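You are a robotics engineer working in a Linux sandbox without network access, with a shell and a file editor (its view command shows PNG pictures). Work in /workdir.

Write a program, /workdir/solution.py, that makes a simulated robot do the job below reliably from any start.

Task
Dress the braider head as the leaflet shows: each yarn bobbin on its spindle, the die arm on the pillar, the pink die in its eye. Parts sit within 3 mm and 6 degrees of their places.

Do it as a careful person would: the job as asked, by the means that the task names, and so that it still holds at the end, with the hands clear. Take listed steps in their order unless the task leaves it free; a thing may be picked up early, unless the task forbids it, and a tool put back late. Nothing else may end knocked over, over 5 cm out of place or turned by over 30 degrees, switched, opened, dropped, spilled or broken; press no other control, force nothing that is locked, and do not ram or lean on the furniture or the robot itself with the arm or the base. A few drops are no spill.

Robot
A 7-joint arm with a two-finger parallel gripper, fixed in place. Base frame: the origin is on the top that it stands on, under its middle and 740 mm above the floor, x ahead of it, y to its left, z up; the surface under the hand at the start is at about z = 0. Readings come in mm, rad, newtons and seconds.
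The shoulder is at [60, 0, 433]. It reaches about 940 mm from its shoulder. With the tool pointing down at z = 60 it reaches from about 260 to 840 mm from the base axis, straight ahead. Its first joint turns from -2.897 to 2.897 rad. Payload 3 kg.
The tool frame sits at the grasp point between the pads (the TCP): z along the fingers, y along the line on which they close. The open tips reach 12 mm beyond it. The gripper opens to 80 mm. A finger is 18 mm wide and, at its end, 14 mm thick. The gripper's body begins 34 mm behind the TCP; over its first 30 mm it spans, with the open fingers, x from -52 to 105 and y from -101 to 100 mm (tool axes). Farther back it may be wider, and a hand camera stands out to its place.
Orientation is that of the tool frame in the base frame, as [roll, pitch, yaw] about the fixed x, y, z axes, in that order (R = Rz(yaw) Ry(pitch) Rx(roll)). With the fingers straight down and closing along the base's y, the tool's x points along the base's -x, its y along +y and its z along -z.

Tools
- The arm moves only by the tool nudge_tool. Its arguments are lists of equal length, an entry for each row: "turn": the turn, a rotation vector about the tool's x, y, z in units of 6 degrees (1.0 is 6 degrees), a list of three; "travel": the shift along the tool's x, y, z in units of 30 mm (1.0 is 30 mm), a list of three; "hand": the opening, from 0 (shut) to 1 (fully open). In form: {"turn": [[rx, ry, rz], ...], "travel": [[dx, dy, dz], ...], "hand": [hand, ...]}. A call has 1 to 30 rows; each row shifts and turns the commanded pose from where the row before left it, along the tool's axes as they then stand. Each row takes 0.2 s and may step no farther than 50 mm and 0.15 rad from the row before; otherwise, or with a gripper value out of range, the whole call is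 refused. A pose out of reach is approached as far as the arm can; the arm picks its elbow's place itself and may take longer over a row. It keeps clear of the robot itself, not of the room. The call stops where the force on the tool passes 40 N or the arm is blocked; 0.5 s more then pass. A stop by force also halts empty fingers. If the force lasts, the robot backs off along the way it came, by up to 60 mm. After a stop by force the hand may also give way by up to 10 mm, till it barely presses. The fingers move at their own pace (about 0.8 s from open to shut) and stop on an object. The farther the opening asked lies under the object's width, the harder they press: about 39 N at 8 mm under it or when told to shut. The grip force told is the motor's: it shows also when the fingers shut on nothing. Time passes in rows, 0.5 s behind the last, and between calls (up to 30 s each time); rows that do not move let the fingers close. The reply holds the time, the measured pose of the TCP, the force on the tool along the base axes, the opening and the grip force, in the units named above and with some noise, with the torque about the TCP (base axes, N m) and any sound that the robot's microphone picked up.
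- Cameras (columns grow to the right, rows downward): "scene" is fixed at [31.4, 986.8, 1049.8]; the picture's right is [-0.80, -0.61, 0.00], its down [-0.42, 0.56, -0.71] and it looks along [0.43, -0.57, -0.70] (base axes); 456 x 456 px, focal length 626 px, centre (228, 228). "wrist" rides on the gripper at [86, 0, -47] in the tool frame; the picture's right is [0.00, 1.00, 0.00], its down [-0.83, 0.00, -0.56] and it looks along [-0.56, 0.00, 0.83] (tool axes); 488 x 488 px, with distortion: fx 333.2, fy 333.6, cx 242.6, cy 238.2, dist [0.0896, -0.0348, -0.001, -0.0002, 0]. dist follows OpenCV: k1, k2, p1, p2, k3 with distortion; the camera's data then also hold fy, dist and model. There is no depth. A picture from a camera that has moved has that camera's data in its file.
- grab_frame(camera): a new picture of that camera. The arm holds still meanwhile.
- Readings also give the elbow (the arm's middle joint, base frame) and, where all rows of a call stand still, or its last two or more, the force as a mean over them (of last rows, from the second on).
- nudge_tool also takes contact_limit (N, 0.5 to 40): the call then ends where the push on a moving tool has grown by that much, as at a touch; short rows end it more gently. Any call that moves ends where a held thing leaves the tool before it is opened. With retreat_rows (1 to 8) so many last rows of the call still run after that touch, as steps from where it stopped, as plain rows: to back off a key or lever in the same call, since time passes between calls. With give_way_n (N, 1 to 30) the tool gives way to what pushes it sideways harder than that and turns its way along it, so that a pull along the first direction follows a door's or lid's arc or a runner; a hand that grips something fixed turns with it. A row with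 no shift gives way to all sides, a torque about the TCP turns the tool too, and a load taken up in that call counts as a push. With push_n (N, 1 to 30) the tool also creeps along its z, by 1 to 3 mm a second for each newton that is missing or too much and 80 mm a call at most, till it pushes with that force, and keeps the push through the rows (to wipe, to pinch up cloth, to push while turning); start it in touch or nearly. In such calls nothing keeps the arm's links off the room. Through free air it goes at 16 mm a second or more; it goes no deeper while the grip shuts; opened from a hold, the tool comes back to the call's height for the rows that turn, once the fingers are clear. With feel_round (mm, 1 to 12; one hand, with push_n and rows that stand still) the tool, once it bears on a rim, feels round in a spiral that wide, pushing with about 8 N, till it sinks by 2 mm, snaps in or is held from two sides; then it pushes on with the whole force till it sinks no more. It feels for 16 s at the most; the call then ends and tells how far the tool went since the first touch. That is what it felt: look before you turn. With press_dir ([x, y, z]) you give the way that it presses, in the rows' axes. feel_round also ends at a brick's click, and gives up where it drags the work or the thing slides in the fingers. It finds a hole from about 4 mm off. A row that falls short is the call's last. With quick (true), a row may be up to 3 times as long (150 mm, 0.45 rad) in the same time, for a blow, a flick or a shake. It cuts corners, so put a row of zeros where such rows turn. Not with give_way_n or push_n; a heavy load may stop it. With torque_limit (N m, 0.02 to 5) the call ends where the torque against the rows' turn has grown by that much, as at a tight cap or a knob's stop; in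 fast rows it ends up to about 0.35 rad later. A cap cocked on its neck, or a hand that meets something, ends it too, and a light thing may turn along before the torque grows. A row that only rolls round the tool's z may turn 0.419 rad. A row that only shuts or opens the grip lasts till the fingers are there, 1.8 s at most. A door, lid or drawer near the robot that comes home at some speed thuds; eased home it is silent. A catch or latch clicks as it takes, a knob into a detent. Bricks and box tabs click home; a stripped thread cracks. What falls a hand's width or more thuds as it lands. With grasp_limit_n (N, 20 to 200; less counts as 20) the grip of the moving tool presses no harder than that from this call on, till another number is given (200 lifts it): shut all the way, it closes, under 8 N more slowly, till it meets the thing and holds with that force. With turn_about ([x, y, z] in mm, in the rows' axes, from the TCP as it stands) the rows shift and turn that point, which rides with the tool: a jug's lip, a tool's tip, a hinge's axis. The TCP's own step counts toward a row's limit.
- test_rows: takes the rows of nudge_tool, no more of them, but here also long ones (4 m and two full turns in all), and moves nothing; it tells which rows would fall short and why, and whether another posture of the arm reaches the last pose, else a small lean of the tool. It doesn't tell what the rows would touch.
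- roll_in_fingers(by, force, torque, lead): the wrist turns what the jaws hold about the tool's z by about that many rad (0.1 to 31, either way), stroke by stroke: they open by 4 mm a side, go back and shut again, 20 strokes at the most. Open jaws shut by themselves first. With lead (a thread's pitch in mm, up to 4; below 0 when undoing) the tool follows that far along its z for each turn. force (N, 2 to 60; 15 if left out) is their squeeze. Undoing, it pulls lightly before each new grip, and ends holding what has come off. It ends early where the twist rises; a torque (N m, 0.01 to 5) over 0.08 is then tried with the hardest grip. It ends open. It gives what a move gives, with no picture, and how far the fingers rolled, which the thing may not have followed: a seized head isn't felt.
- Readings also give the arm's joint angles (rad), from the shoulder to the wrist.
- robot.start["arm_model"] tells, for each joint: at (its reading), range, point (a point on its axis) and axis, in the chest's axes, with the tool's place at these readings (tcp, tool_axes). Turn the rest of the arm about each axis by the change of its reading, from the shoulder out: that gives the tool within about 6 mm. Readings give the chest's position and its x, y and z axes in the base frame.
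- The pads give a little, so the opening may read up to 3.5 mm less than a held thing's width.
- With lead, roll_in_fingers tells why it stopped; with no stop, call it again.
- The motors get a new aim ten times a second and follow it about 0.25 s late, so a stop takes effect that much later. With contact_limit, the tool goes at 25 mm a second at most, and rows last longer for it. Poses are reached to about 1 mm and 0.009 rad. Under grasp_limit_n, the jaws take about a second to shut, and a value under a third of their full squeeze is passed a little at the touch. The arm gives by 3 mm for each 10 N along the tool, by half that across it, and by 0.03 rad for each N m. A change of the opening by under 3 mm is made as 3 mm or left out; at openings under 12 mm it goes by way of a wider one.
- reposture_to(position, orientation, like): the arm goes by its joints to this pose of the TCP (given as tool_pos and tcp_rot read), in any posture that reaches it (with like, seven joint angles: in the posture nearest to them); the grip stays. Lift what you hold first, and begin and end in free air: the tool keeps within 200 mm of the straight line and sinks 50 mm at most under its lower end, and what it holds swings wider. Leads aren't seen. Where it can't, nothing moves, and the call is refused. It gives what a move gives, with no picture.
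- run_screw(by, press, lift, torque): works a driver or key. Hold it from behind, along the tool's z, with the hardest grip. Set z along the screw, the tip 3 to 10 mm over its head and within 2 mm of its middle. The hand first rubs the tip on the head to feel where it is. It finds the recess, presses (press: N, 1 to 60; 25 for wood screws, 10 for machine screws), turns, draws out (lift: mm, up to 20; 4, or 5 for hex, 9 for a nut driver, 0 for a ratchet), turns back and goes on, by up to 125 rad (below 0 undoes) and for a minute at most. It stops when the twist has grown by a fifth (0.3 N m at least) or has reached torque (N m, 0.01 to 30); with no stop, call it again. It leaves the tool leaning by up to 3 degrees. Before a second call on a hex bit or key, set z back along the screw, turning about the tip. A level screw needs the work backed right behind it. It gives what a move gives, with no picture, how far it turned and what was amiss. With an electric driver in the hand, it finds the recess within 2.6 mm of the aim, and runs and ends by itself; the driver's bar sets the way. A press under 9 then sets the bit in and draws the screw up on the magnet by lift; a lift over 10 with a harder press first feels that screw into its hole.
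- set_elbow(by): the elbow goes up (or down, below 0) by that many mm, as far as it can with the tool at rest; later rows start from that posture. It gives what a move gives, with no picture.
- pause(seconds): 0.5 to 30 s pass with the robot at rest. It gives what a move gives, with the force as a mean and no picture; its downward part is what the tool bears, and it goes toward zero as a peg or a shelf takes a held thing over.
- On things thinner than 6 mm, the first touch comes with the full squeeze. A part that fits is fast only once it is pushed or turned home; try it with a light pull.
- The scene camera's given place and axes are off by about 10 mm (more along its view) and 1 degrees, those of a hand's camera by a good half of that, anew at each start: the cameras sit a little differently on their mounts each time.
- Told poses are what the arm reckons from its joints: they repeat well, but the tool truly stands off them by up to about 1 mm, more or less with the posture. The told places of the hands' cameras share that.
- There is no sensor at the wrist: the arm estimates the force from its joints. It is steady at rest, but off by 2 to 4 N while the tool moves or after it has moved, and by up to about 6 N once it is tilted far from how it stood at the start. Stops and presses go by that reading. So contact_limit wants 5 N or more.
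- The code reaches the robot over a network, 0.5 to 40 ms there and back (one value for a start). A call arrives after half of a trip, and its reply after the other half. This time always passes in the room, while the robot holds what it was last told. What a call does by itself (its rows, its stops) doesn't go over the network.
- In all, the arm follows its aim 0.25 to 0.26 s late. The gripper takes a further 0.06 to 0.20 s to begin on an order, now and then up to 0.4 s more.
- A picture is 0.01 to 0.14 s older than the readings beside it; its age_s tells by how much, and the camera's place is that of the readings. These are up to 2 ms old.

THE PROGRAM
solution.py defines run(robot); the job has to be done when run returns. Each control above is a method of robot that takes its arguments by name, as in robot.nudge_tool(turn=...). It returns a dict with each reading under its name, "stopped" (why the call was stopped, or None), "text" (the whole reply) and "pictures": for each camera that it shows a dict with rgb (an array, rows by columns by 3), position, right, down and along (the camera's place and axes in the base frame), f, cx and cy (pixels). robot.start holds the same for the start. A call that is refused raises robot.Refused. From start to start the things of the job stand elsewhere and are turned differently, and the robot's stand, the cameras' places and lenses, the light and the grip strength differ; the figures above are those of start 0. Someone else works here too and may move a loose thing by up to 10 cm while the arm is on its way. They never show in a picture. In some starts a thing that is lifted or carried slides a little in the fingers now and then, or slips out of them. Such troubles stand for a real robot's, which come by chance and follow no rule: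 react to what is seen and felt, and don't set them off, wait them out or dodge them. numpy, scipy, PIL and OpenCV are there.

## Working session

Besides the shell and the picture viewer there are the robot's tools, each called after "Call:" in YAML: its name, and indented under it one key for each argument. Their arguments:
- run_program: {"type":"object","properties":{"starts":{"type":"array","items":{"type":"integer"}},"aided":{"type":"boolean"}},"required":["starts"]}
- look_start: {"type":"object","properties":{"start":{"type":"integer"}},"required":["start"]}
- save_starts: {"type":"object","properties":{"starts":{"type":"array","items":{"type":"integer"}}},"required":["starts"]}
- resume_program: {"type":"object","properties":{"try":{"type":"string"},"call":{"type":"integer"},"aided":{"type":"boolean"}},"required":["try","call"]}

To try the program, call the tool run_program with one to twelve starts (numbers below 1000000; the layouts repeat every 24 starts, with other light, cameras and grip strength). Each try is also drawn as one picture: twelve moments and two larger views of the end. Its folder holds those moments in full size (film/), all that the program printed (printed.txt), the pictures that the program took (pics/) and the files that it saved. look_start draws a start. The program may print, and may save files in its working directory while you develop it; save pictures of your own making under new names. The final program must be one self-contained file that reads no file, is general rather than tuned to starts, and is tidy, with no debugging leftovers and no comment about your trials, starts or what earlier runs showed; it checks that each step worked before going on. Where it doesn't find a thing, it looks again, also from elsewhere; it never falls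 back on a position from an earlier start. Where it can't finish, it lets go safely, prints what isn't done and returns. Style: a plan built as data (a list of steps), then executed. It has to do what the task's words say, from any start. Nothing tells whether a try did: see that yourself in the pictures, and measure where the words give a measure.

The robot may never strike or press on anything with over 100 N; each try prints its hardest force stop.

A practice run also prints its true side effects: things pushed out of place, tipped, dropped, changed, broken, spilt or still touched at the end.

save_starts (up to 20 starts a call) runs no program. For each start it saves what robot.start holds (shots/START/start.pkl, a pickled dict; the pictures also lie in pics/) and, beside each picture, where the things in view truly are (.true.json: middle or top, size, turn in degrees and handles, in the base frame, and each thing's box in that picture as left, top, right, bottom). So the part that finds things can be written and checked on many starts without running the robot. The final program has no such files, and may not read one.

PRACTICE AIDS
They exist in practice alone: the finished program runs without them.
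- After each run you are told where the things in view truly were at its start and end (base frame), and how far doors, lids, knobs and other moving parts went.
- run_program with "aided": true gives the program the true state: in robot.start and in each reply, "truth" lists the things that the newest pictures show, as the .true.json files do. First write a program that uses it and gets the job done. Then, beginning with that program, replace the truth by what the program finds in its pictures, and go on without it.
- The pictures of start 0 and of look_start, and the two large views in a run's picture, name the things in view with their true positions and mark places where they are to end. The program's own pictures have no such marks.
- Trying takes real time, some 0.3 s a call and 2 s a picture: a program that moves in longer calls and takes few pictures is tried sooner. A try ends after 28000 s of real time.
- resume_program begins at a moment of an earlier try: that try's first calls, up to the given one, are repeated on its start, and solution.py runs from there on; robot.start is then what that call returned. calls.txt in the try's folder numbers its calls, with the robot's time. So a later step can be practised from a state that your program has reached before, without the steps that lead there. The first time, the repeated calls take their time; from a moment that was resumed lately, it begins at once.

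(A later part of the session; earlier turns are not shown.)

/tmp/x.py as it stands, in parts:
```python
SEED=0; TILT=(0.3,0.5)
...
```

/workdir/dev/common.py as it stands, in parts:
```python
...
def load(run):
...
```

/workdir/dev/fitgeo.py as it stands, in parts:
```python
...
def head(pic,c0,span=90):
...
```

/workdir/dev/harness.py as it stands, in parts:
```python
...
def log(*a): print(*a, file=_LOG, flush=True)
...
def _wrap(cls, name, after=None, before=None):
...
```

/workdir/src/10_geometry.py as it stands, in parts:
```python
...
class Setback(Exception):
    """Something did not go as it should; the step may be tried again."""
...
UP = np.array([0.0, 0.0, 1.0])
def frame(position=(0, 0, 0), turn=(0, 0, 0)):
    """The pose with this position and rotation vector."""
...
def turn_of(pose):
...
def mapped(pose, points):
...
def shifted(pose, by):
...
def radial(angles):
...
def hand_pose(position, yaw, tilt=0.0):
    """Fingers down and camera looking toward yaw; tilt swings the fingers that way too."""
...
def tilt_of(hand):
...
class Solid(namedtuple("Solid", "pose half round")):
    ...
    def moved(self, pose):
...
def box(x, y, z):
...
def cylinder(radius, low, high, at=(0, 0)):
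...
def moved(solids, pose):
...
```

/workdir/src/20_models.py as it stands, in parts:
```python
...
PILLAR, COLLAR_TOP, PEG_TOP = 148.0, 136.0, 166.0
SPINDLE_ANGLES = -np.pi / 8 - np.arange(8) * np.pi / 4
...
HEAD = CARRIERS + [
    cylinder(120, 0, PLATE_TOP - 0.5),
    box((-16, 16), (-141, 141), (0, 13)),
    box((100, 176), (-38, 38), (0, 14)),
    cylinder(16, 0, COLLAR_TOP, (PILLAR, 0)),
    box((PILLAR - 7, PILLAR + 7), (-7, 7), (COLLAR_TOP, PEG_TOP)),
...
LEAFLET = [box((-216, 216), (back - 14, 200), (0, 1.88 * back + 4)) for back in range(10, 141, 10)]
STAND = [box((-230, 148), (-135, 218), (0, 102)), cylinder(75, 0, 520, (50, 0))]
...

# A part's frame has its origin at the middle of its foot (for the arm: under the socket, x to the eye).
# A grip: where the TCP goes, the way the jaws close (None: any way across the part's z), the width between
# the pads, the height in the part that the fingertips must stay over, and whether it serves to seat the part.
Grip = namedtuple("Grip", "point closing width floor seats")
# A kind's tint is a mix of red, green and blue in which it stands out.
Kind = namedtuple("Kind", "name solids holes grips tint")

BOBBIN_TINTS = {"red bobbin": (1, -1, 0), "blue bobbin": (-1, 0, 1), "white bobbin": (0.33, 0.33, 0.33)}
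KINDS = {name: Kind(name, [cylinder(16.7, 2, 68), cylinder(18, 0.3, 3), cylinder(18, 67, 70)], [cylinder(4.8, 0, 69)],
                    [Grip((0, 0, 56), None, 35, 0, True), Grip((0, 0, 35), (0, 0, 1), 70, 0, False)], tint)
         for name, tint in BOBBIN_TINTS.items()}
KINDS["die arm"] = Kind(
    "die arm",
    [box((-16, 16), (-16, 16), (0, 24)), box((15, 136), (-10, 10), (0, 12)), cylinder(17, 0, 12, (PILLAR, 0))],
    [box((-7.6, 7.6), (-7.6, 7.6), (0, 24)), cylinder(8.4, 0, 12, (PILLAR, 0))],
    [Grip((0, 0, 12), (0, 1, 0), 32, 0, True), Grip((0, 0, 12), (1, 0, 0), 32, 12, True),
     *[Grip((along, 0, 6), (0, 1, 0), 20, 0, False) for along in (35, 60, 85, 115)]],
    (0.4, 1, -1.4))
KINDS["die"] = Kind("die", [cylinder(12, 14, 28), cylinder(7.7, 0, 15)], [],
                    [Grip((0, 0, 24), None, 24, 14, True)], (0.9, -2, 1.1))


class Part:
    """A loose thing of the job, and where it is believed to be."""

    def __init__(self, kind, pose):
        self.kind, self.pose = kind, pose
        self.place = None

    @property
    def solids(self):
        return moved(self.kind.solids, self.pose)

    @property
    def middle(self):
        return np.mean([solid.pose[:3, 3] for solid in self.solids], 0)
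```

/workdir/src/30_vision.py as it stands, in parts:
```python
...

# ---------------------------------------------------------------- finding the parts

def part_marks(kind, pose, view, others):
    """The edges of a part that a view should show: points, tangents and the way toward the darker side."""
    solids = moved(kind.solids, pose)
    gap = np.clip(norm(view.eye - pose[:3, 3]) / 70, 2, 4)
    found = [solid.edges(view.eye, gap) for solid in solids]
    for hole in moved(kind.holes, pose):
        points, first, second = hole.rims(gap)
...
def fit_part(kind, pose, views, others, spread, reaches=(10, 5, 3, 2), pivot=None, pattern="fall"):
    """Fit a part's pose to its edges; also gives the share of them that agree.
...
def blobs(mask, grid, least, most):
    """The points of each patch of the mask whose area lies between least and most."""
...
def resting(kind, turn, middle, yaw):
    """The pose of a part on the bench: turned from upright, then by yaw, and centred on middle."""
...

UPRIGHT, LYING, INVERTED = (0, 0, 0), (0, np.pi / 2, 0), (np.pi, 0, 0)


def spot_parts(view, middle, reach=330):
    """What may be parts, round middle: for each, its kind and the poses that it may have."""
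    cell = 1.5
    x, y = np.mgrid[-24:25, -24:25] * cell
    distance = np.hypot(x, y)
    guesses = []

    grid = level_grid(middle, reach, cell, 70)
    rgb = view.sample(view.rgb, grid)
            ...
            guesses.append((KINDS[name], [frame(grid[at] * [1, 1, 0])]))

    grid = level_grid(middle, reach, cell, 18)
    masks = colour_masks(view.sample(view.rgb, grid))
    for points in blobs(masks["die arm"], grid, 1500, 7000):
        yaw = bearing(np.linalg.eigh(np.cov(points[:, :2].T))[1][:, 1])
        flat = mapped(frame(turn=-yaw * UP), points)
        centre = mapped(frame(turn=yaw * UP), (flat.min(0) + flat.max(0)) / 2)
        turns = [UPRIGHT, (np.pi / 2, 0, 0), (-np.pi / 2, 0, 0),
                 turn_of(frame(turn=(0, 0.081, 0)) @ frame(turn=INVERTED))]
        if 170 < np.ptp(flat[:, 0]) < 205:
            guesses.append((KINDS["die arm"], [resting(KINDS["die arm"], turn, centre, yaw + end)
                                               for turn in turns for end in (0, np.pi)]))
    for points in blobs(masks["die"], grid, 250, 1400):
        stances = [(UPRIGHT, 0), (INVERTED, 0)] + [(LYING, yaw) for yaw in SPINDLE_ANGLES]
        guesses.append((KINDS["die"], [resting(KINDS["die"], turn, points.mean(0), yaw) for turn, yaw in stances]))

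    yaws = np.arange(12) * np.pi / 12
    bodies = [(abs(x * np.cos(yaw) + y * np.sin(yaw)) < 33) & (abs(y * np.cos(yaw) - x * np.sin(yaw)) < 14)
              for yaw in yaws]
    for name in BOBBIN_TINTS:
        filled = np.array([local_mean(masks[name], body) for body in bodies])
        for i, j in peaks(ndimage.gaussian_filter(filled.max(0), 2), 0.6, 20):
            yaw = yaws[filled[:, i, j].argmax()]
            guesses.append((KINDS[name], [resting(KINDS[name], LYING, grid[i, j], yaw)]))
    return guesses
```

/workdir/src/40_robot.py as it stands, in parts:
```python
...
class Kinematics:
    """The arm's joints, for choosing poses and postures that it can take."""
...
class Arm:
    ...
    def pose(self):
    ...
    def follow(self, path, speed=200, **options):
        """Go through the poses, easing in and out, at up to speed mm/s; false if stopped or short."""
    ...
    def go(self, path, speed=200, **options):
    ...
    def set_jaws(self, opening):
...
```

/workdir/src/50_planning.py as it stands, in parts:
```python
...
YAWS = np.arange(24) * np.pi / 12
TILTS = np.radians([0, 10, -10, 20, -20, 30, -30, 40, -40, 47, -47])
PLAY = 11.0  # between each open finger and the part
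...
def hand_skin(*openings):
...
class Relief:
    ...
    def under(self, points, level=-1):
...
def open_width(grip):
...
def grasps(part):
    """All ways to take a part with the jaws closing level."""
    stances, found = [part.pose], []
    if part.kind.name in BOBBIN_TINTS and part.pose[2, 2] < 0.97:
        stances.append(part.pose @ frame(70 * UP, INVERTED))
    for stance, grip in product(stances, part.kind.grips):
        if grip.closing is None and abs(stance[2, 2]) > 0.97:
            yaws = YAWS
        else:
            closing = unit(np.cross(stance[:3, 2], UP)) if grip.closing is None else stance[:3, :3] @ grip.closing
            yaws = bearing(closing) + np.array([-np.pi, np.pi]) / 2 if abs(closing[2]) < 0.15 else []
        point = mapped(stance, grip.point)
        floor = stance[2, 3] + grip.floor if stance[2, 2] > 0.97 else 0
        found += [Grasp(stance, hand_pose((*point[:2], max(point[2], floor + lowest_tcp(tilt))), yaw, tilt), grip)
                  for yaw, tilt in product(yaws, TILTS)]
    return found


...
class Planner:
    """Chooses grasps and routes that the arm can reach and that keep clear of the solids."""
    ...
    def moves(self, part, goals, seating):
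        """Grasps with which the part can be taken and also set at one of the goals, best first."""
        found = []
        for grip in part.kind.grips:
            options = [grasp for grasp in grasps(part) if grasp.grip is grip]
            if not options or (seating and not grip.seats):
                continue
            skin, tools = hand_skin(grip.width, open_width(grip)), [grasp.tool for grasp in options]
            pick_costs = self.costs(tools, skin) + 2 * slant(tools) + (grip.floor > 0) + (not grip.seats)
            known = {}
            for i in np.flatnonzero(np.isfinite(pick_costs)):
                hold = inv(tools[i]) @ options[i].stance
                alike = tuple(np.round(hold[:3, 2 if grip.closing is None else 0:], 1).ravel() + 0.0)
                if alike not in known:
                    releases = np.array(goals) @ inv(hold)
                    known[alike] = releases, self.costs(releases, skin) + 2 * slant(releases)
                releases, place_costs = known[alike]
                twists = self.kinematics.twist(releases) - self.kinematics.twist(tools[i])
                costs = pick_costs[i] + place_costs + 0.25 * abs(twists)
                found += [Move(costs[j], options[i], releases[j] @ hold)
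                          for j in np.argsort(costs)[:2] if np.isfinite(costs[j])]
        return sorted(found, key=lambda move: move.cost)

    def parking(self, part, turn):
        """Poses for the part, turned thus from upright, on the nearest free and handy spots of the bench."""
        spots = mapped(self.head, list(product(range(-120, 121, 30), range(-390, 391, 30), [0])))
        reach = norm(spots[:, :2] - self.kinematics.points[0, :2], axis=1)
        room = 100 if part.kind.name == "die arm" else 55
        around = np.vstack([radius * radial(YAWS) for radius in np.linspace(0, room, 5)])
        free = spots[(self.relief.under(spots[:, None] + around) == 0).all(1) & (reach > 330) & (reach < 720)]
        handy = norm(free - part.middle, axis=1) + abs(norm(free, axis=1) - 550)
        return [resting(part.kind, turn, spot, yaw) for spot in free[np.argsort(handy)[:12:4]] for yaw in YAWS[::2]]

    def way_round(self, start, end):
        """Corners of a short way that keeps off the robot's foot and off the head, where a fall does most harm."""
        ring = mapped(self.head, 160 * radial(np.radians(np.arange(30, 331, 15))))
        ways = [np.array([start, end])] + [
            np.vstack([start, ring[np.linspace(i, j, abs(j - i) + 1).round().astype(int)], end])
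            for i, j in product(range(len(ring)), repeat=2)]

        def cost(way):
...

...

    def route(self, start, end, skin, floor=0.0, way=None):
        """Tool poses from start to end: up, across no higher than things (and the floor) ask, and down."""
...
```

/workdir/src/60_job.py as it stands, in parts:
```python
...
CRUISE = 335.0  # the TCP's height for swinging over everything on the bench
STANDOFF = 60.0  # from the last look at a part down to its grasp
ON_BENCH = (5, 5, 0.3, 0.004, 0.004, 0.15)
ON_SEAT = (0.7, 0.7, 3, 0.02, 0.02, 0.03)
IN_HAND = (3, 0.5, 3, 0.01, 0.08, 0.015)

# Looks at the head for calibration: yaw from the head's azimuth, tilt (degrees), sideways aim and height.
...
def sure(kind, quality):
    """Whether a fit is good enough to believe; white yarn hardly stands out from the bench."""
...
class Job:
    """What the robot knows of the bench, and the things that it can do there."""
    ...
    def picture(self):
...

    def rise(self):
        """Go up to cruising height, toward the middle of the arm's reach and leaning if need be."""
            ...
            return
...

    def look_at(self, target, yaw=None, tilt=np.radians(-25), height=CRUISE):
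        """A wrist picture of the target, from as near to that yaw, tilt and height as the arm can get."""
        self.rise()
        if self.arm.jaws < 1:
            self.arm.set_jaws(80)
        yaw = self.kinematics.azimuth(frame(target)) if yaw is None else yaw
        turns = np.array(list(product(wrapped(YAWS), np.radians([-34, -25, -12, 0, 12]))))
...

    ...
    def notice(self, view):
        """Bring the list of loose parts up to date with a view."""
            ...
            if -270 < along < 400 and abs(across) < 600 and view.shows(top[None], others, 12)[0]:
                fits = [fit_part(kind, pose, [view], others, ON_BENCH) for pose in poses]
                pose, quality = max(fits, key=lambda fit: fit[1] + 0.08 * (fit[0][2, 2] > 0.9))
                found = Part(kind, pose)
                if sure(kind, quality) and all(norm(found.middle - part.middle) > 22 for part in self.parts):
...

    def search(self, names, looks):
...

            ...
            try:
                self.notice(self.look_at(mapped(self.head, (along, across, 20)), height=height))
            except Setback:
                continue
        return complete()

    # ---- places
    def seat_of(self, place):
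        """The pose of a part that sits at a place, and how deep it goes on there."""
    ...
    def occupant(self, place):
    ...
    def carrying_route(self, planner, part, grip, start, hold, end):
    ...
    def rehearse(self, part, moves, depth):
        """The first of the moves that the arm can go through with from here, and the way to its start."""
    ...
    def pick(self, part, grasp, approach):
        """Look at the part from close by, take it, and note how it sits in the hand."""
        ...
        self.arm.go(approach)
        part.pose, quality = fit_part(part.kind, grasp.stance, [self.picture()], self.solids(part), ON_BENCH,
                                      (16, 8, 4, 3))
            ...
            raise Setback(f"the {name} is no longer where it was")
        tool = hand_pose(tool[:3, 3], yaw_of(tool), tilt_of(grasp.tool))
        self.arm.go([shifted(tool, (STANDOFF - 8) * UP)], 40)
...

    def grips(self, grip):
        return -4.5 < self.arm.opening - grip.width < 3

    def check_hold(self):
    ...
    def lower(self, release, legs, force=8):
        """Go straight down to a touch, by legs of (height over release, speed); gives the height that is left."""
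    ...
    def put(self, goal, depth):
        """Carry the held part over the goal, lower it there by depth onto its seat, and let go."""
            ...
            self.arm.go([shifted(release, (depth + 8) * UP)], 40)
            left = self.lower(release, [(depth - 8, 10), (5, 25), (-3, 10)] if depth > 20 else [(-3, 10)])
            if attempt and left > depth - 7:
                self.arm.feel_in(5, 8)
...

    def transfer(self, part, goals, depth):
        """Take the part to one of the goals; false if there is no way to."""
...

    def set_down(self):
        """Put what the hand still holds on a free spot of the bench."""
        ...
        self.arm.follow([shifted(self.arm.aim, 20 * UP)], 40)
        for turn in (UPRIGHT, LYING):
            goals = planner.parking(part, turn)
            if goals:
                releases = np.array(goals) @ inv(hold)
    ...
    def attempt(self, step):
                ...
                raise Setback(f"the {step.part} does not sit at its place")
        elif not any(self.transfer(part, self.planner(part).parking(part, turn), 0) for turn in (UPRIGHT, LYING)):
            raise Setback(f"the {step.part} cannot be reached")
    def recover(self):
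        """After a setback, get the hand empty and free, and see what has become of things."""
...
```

```bash
cd /workdir; python3 - <<'E'
def sub(f,a,b):
    s=open(f).read(); assert s.count(a)==1,(f,a,s.count(a)); open(f,'w').write(s.replace(a,b))
m='src/20_models.py'; v='src/30_vision.py'; r='src/40_robot.py'; p='src/50_planning.py'; j='src/60_job.py'
sub(m,'''                    [Grip((0, 0, 24), None, 24, 14, True)], (0.9, -2, 1.1))''',
'''                    [Grip((0, 0, 24), None, 24, 14, True), Grip((0, 0, 32), None, 24, 18, True)], (0.9, -2, 1.1))''')
sub(p,'TILTS = np.radians([0, 10, -10, 20, -20, 30, -30, 40, -40, 47, -47])','TILTS = np.radians(np.arange(-48, 49, 8))')
E
cat > dev/feas.py <<'E'
exec(open('dev/common.py').read())
import collections
rng=np.random.default_rng(0)
name=sys.argv[1]; turn={'0':UPRIGHT,'90':LYING,'72':(0,np.radians(72.5),0),'side':(np.pi/2,0,0)}[sys.argv[2]]
for s in (0,2,5,7,9,10):
    f=load(f'011_start{s}')[-1]; H=f['head']
    K=Kinematics(pickle.load(open(f'shots/{s}/start.pkl','rb')))
    parts=[Part(KINDS[n],p) for n,p,pl in f['parts'] if n!='die' and n!=name]
    if 'bobbin' in name: parts=[p for p in parts if 'bobbin' in p.kind.name]
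    sol=STAND+moved(HEAD,H)+moved(LEAFLET,f['leaflet'])+[x for p in parts for x in p.solids]
    P=Planner(K,sol,H)
    if name=='die': seat=[p for p in parts if p.kind.name=='die arm'][0].pose@frame((PILLAR,0,-2))
    elif name=='die arm': seat=H@frame((PILLAR,0,COLLAR_TOP),np.pi*UP)
    goals=[seat]
    out=[]
    spots=P.parking(Part(KINDS[name],frame((450,0,0))),UPRIGHT)[::12]
    for g in spots[:2]:
        c=Part(KINDS[name],g).middle; row=''
        for yaw in YAWS[::2]:
            goals=[seat] if name=='die arm' else [seat@frame(turn=y*UP) for y in YAWS]
            M=P.moves(Part(KINDS[name],resting(KINDS[name],turn,c,yaw)),goals,True)
            row+=f' {M[0].cost:.0f}/{np.degrees(tilt_of(M[0].grasp.tool)):.0f}' if M else ' -'
        print(s,c[:2].round(),row)
E
time python3 dev/feas.py die 90; python3 dev/feas.py die 72
```

```text
0 [650. 132.]  5/16 5/24 5/-40 5/-48 5/8 5/8 - 7/8 - - - -
0 [650. 192.]  5/16 5/24 5/-40 5/-48 6/8 5/16 - 6/8 5/16 5/16 4/16 5/16
2 [382. -80.]  5/16 5/16 7/-48 7/-48 8/-48 - - 6/16 6/16 5/16 5/16 5/16
2 [ 382. -200.]  5/16 7/-48 7/-48 7/-48 8/8 9/8 8/8 7/8 - 6/8 5/16 5/16
5 [398. -70.]  6/16 5/24 8/-48 8/8 9/8 - - - 6/16 - - -
5 [ 652. -368.]  7/16 - 6/16 5/16 5/8 - 5/8 5/8 5/16 5/16 5/16 5/16
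7 [590. 172.]  - 6/16 - - - - - - - - - -
7 [650. 233.]  5/16 5/16 7/24 6/-48 6/8 5/8 - 5/8 5/16 5/8 5/16 5/16
9 [690.  52.]  5/16 6/16 - 7/8 - - - - - - - 5/16
9 [ 690. -158.]  6/16 - - 6/8 7/8 - 7/8 - - - - 7/8
10 [397.   2.]  6/16 5/16 7/-48 7/-48 8/-48 9/-48 - - 8/16 - - -
10 [ 482. -422.]  7/-48 - 6/8 - - - 6/8 - - 6/8 6/8 5/16
0 [650. 132.]  4/16 4/-32 4/-32 4/-32 4/0 4/0 7/-8 4/0 7/-24 6/-24 4/0 7/-8
0 [650. 192.]  4/0 4/-32 4/-32 4/-32 4/0 4/8 4/0 4/0 4/0 4/0 4/0 4/0
2 [382. -80.]  5/24 5/-48 5/-48 6/-48 6/-8 6/-8 6/-8 6/16 6/24 5/24 5/24 5/24
2 [ 382. -200.]  5/-48 5/-48 5/0 5/0 5/0 5/0 5/0 5/0 7/-8 5/0 5/24 5/24
5 [398. -70.]  6/24 5/24 6/-48 6/0 6/0 6/-8 7/-8 8/0 6/0 - 9/-8 6/0
5 [ 652. -368.]  8/16 6/-8 4/0 4/0 4/0 - 4/0 4/0 4/0 4/0 4/0 4/0
7 [590. 172.]  - 6/24 - 7/-8 4/0 - - - - - - -
7 [650. 233.]  4/0 5/0 6/-32 5/0 4/0 4/0 4/0 4/0 4/0 4/0 4/0 4/0
9 [690.  52.]  4/0 6/0 6/-32 4/0 - 7/-8 7/-8 - 4/0 7/-8 - 4/0
9 [ 690. -158.]  5/0 6/-24 6/0 4/0 6/0 - 4/0 7/-8 6/-8 7/-24 6/-8 5/0
10 [397.   2.]  6/24 5/24 6/-48 6/0 6/0 6/-8 7/-8 7/-8 6/0 - 8/0 6/0
10 [ 482. -422.]  6/-40 6/-8 4/0 - 6/-8 4/0 4/0 5/-8 6/-8 4/0 4/0 5/0
real	1m11.300s
user	1m9.393s
sys	0m0.731s
```

```bash
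cd /workdir; python3 - <<'E'
def sub(f,a,b):
    s=open(f).read(); assert s.count(a)==1,(f,a,s.count(a)); open(f,'w').write(s.replace(a,b))
def cut(f,a,b,new):
    s=open(f).read(); i=s.index(a); k=s.index(b,i) if b else len(s); open(f,'w').write(s[:i]+new+s[k:])
m='src/20_models.py'; v='src/30_vision.py'; r='src/40_robot.py'; p='src/50_planning.py'; j='src/60_job.py'
cut(m,"# A part's frame has","class Part:",'''# A part's frame has its origin at the middle of its foot (for the arm: under the socket, x to the eye).
# A grip: where the TCP goes, the way the jaws close, the width between the pads, the height in the part
# that the fingertips must stay over, and whether it holds well enough to seat the part.
Grip = namedtuple("Grip", "point closing width floor seats")
ACROSS, ANYHOW = "any way across the part's z", "any way at all"

# A kind's rests are the turns from upright at which it stays put; its tint is a colour mix in which it stands out.
Kind = namedtuple("Kind", "name solids holes grips rests tint")
UPRIGHT, LEANING, LYING, TIPPED, INVERTED = (0, 0, 0), (0, 1.27, 0), (0, np.pi / 2, 0), (0, 2.0, 0), (np.pi, 0, 0)

BOBBIN_TINTS = {"red bobbin": (1, -1, 0), "blue bobbin": (-1, 0, 1), "white bobbin": (0.33, 0.33, 0.33)}
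KINDS = {name: Kind(
    name,
    solids=[cylinder(16.7, 2, 68), cylinder(18, 0.3, 3), cylinder(18, 67, 70)],
    holes=[cylinder(4.8, 0, 69)],
    grips=[Grip((0, 0, 56), ACROSS, 35, 0, True), Grip((0, 0, 35), (0, 0, 1), 70, 0, False)],
    rests=[UPRIGHT, LYING],
    tint=tint) for name, tint in BOBBIN_TINTS.items()}
KINDS["die arm"] = Kind(
    "die arm",
    solids=[box((-16, 16), (-16, 16), (0, 24)), box((15, 136), (-10, 10), (0, 12)), cylinder(17, 0, 12, (PILLAR, 0))],
    holes=[box((-7.6, 7.6), (-7.6, 7.6), (0, 24)), cylinder(8.4, 0, 12, (PILLAR, 0))],
    grips=[Grip((0, 0, 12), (0, 1, 0), 32, 0, True), Grip((0, 0, 27.5), (1, 0, 0), 32, 12, True),
           *[Grip((along, 0, 6), (0, 1, 0), 20, 0, False) for along in (35, 60, 85, 115)]],
    rests=[UPRIGHT, (np.pi / 2, 0, 0), (-np.pi / 2, 0, 0), (3.139, 0, -0.127)],
    tint=(0.4, 1, -1.4))
KINDS["die"] = Kind(
    "die",
    solids=[cylinder(12, 14, 28), cylinder(7.7, 0, 15)],
    holes=[],
    grips=[Grip((0, 0, 24), ACROSS, 24, 14, True), Grip((0, 0, 32), ACROSS, 24, 18, True),
           Grip((0, 0, 16), ANYHOW, 31, 0, False)],
    rests=[UPRIGHT, LEANING, LYING, INVERTED],
    tint=(0.9, -2, 1.1))


''')
cut(v,"UPRIGHT, LYING, INVERTED = ","def spot_parts",'''def die_stances(middle):
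    die = KINDS["die"]
    return [resting(die, turn, middle, yaw) for turn in die.rests for yaw in (SPINDLE_ANGLES if turn[1] else [0])]


def best_fit(kind, poses, view, others, reaches=(10, 5, 3, 2)):
    """The best fit on the bench from any of the poses; in a close call the first one's stance wins."""
    fits = [fit_part(kind, pose, [view], others, ON_BENCH, reaches) for pose in poses]
    return max(fits, key=lambda fit: fit[1] + 0.08 * same_stance(fit[0], poses[0]))


def same_stance(one, other):
    return abs(one[2, 2] - other[2, 2]) < 0.1


''')
cut(v,"        turns = [UPRIGHT, (np.pi / 2","    yaws = np.arange(12)",'''        arm = KINDS["die arm"]
        if 170 < np.ptp(flat[:, 0]) < 205:
            guesses.append((arm, [resting(arm, turn, centre, yaw + end) for turn in arm.rests for end in (0, np.pi)]))
    for points in blobs(masks["die"], grid, 250, 1400):
        guesses.append((KINDS["die"], die_stances(points.mean(0))))

''')
sub(v,'''# ---------------------------------------------------------------- finding the parts
''','''# ---------------------------------------------------------------- finding the parts

# How far a part may be from where it is expected: its shifts and its turns.
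ON_BENCH = (5, 5, 0.3, 0.004, 0.004, 0.15)
ON_SEAT = (0.7, 0.7, 3, 0.02, 0.02, 0.03)
IN_HAND = (3, 0.5, 3, 0.01, 0.08, 0.015)

''')
sub(j,'''ON_BENCH = (5, 5, 0.3, 0.004, 0.004, 0.15)
ON_SEAT = (0.7, 0.7, 3, 0.02, 0.02, 0.03)
IN_HAND = (3, 0.5, 3, 0.01, 0.08, 0.015)
''','')
sub(p,'''        if grip.closing is None and abs(stance[2, 2]) > 0.97:''','''        if grip.closing == ANYHOW or (grip.closing == ACROSS and abs(stance[2, 2]) > 0.97):''')
sub(p,'''if grip.closing is None else stance''','''if grip.closing == ACROSS else stance''')
sub(p,'''2 if grip.closing is None else 0:''','''2 if grip.closing == ACROSS else 0:''')
sub(p,'''+ (grip.floor > 0) + (not grip.seats)''','''+ grip.floor / 12 + 3 * (not grip.seats)''')
cut(p,"    def parking(","    def way_round",'''    def parking(self, part, turn, shun=None):
        """Poses for the part, turned thus from upright, on near, free and handy spots away from shun."""
        spots = mapped(self.head, list(product(range(-120, 121, 30), range(-390, 391, 30), [0])))
        reach = norm(spots[:, :2] - self.kinematics.points[0, :2], axis=1)
        room = 100 if part.kind.name == "die arm" else 55
        around = np.vstack([radius * radial(YAWS) for radius in np.linspace(0, room, 5)])
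        free = spots[(self.relief.under(spots[:, None] + around) == 0).all(1) & (reach > 330) & (reach < 720)]
        if shun is not None:
            free = free[norm(free - shun, axis=1) > room + 120]
        handy = norm(free - part.middle, axis=1) + abs(norm(free, axis=1) - 550)
        return [resting(part.kind, turn, spot, yaw) for spot in free[np.argsort(handy)[:24:6]] for yaw in YAWS[::2]]

''')
sub(p,'''        found = []
        for grip in part.kind.grips:
''','''        found = []
        for grip in part.kind.grips if goals else []:
''')
cut(j,"    def rise(self):","    def look_at(",'''    def ways_up(self):
        """Routes to cruising height, toward the middle of the arm's reach; the plainest come first."""
        start, planner = self.arm.aim, self.planner()
        foot, azimuth = self.kinematics.points[0] * [1, 1, 0], self.kinematics.azimuth(start)
        for lift, least, lean in product((90, 0), (380, 480), (0, -0.3, -0.6, 0.3)):
            point = foot + np.clip(norm((start[:3, 3] - foot)[:2]), least, 680) * radial(azimuth) + CRUISE * UP
            end = frame(point, lean * radial(azimuth + np.pi / 2)) @ frame(turn=turn_of(start))
            low = shifted(start, min(lift, CRUISE - start[2, 3]) * UP)
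            yield planner.route(low, end, hand_skin(self.arm.opening), 70)

    def rise(self):
        if self.arm.aim[2, 3] < CRUISE - 5:
            self.arm.follow(next(filter(self.arm.reaches, self.ways_up()), None) or next(self.ways_up()))
        if self.arm.aim[2, 3] < CRUISE - 25:
            raise Setback("the hand could not be raised")

''')
sub(j,'''                fits = [fit_part(kind, pose, [view], others, ON_BENCH) for pose in poses]
                pose, quality = max(fits, key=lambda fit: fit[1] + 0.08 * (fit[0][2, 2] > 0.9))
''','''                pose, quality = best_fit(kind, poses, view, others)
''')
sub(j,'''            try:
                self.notice(self.look_at(mapped(self.head, (along, across, 20)), height=height))
            except Setback:
                continue
''','''            self.rise()
            with suppress(Setback):
                self.notice(self.look_at(mapped(self.head, (along, across, 20)), height=height))
''')
cut(j,"        part.pose, quality = fit_part(part.kind, grasp.stance","        tool = hand_pose(tool[:3, 3]",'''        rivals = die_stances(part.middle) if name == "die" else []
        poses = [grasp.stance] + [pose for pose in rivals if not same_stance(pose, grasp.stance)]
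        part.pose, quality = best_fit(part.kind, poses, self.picture(), self.solids(part), (16, 8, 4, 3))
        if not sure(part.kind, quality):
            self.parts.remove(part)
            raise Setback(f"the {name} is no longer where it was")
        tool = part.pose @ inv(hold)
        if norm((tool - grasp.tool)[:3, 3]) > 8 or not same_stance(part.pose, grasp.stance):
            raise Setback(f"the {name} does not lie as it seemed to")
''')
sub(j,'''        return -4.5 < self.arm.opening - grip.width < 3
''','''        return -4.5 < self.arm.opening - grip.width < 3 if grip.seats else self.arm.opening > 8
''')
sub(j,'''            left = self.lower(release, [(depth - 8, 10), (5, 25), (-3, 10)] if depth > 20 else [(-3, 10)])
''','''            legs = [(depth - 8, 10), (5, 25)] if depth > 20 else []
            left = self.lower(release, legs + [(-3 if depth else 0, 10)])
''')
cut(j,"    def transfer(","    def set_down(",'''    def transfer(self, part, goals, depth=0):
        """Take the part to one of the goals; false if there is no way to."""
        move, approach = self.rehearse(part, self.planner(part).moves(part, goals, depth > 0), depth)
        if move:
            self.pick(part, move.grasp, approach)
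            self.put(move.goal, depth)
        return move is not None

    def make_handier(self, part, seats):
        """Move a part to where it can be taken for seating, or at least into the open, or clear round it."""
        planner = self.planner(part)
        for turn in part.kind.rests[:3]:
            goals = planner.parking(part, turn)
            if planner.moves(part, goals, False) and self.transfer(
                    part, [goal for goal in goals if planner.moves(Part(part.kind, goal), seats, True)]):
                return True
        turns = [TIPPED] if part.kind.name == "die" and part.pose[2, 2] < -0.9 else []
        if any(self.transfer(part, planner.parking(part, turn, part.middle)) for turn in turns + [turn_of(part.pose)]):
            return True
        near = [other for other in self.parts if not other.place and 0 < norm(other.middle - part.middle) < 150]
        return any(self.transfer(other, self.planner(other).parking(other, turn_of(other.pose), part.middle))
                   for other in sorted(near, key=lambda other: norm(other.middle - part.middle)))

''')
sub(j,'''        for turn in (UPRIGHT, LYING):
            goals = planner.parking(part, turn)
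            if goals:''','''        for turn in part.kind.rests:
            goals = planner.parking(part, turn)
            if goals:''')
sub(j,'''        elif not any(self.transfer(part, self.planner(part).parking(part, turn), 0) for turn in (UPRIGHT, LYING)):''',
'''        elif not self.make_handier(part, goals):''')
E
python3 - <<'E'
exec(open('/workdir/dev/common.py').read())
print(turn_of(frame(turn=(0, 0.081, 0)) @ frame(turn=INVERTED))*1000)
E
cat > dev/x_loop.py <<'E'
# seat a part, take it off again, drop it somewhere, and let the program recover
import builtins
print = lambda *a: log('PRINT', *a)
_do = Job.do; _D = {}
def _toss(j, step, r):
    part = j.occupant(step.place); part.place = None
    j.look_at(part.middle)
    for _ in range(40):
        spot = mapped(j.head, (r.uniform(-130, 130), r.uniform(-350, 350), 0))
        P = j.planner(part); rr = norm(spot[:2] - (60, 0))
        room = 90 if step.part == 'die arm' else ROOM
        if not (260 < rr < 740) or P.relief.under(spot + np.vstack([x * radial(YAWS) for x in (0, room / 2, room)]), 0).max() > 0: continue
        goals = [shifted(resting(part.kind, (0, r.uniform(*TILT), 0) if step.part != 'die arm' else (r.uniform(*TILT), 0, 0), spot, y), r.uniform(*HEIGHT) * UP) for y in r.uniform(0, 6.28, 3)]
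        moves = P.moves(part, goals, True)
        depth = j.seat_of(step.place)[1]
        move, approach = j.rehearse(part, moves, 0)
        if not move: continue
        g = move.grasp; j.arm.jaws = open_width(g.grip) / 80; j.arm.go(approach); j.arm.go([g.tool], 25); j.arm.set_jaws(0)
        j.arm.go([shifted(j.arm.aim, (depth + 15) * UP)], 30)
        hold = inv(g.tool) @ g.stance
        j.arm.go(j.carrying_route(P, part, g.grip, j.arm.aim, hold, move.goal @ inv(hold)), 150)
        j.arm.set_jaws(80); j.parts.remove(part); j.arm.follow([shifted(j.arm.aim, 40 * UP)])
        j.recover()
        T = [t for t in _ST['truth'] if 'centre' in t and t['name'][:4] == {'die': 'brai', 'die arm': 'die '}.get(step.part, 'yarn') and 'leaf' not in t['name'] and 'head' not in t['name']]
        t = min(T, key=lambda t: norm(t['centre'] - spot)) if T else {'centre': np.zeros(3), 'tilt': '?'}
        log('DROP', step.part, t); return f"t{t['tilt']}@{norm((t['centre'] - j.head[:3, 3])[:2]):.0f}"
def _loop(j, step):
    _do(j, step)
    r = _D.setdefault('rng', np.random.default_rng(int(abs(sum(j.robot.start['tool_pos']) * 10)) + SEED))
    out = []
    while TOSSES.get(step.place, 0) and j.occupant(step.place):
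        TOSSES[step.place] -= 1
        try: what = _toss(j, step, r)
        except Setback as e:
            what = f'toss failed {e}'[:40]
            with suppress(Setback): j.arm.set_jaws(80); j.parts = [p for p in j.parts if p.place or p.kind.name != step.part]; j.recover()
        _D['n'] = 0; _do(j, step); out.append(f"{what}:{'ok' if j.occupant(step.place) else 'FAIL'}{_D['n']}")
    if out: builtins.print(step.part, *out)
    if step.place == LAST or (out and 'FAIL' in out[-1]): raise KeyboardInterrupt
Job.do = _loop
_wrap(Job, 'attempt', None, lambda j, s: _D.update(n=_D.get('n', 0) + 1))
_run0 = run
def run(robot):
    try: _run0(robot)
    except KeyboardInterrupt: pass
E
(echo "SEED=0; TILT=(0.2,0.9); HEIGHT=(30,90); ROOM=30; TOSSES={'eye':5}; LAST='eye'"; cat dev/x_loop.py) > /tmp/x.py; dev/build.sh /tmp/x.py
```

```text
[3139.02    0.   -127.2 ]
1531 solution.py
```

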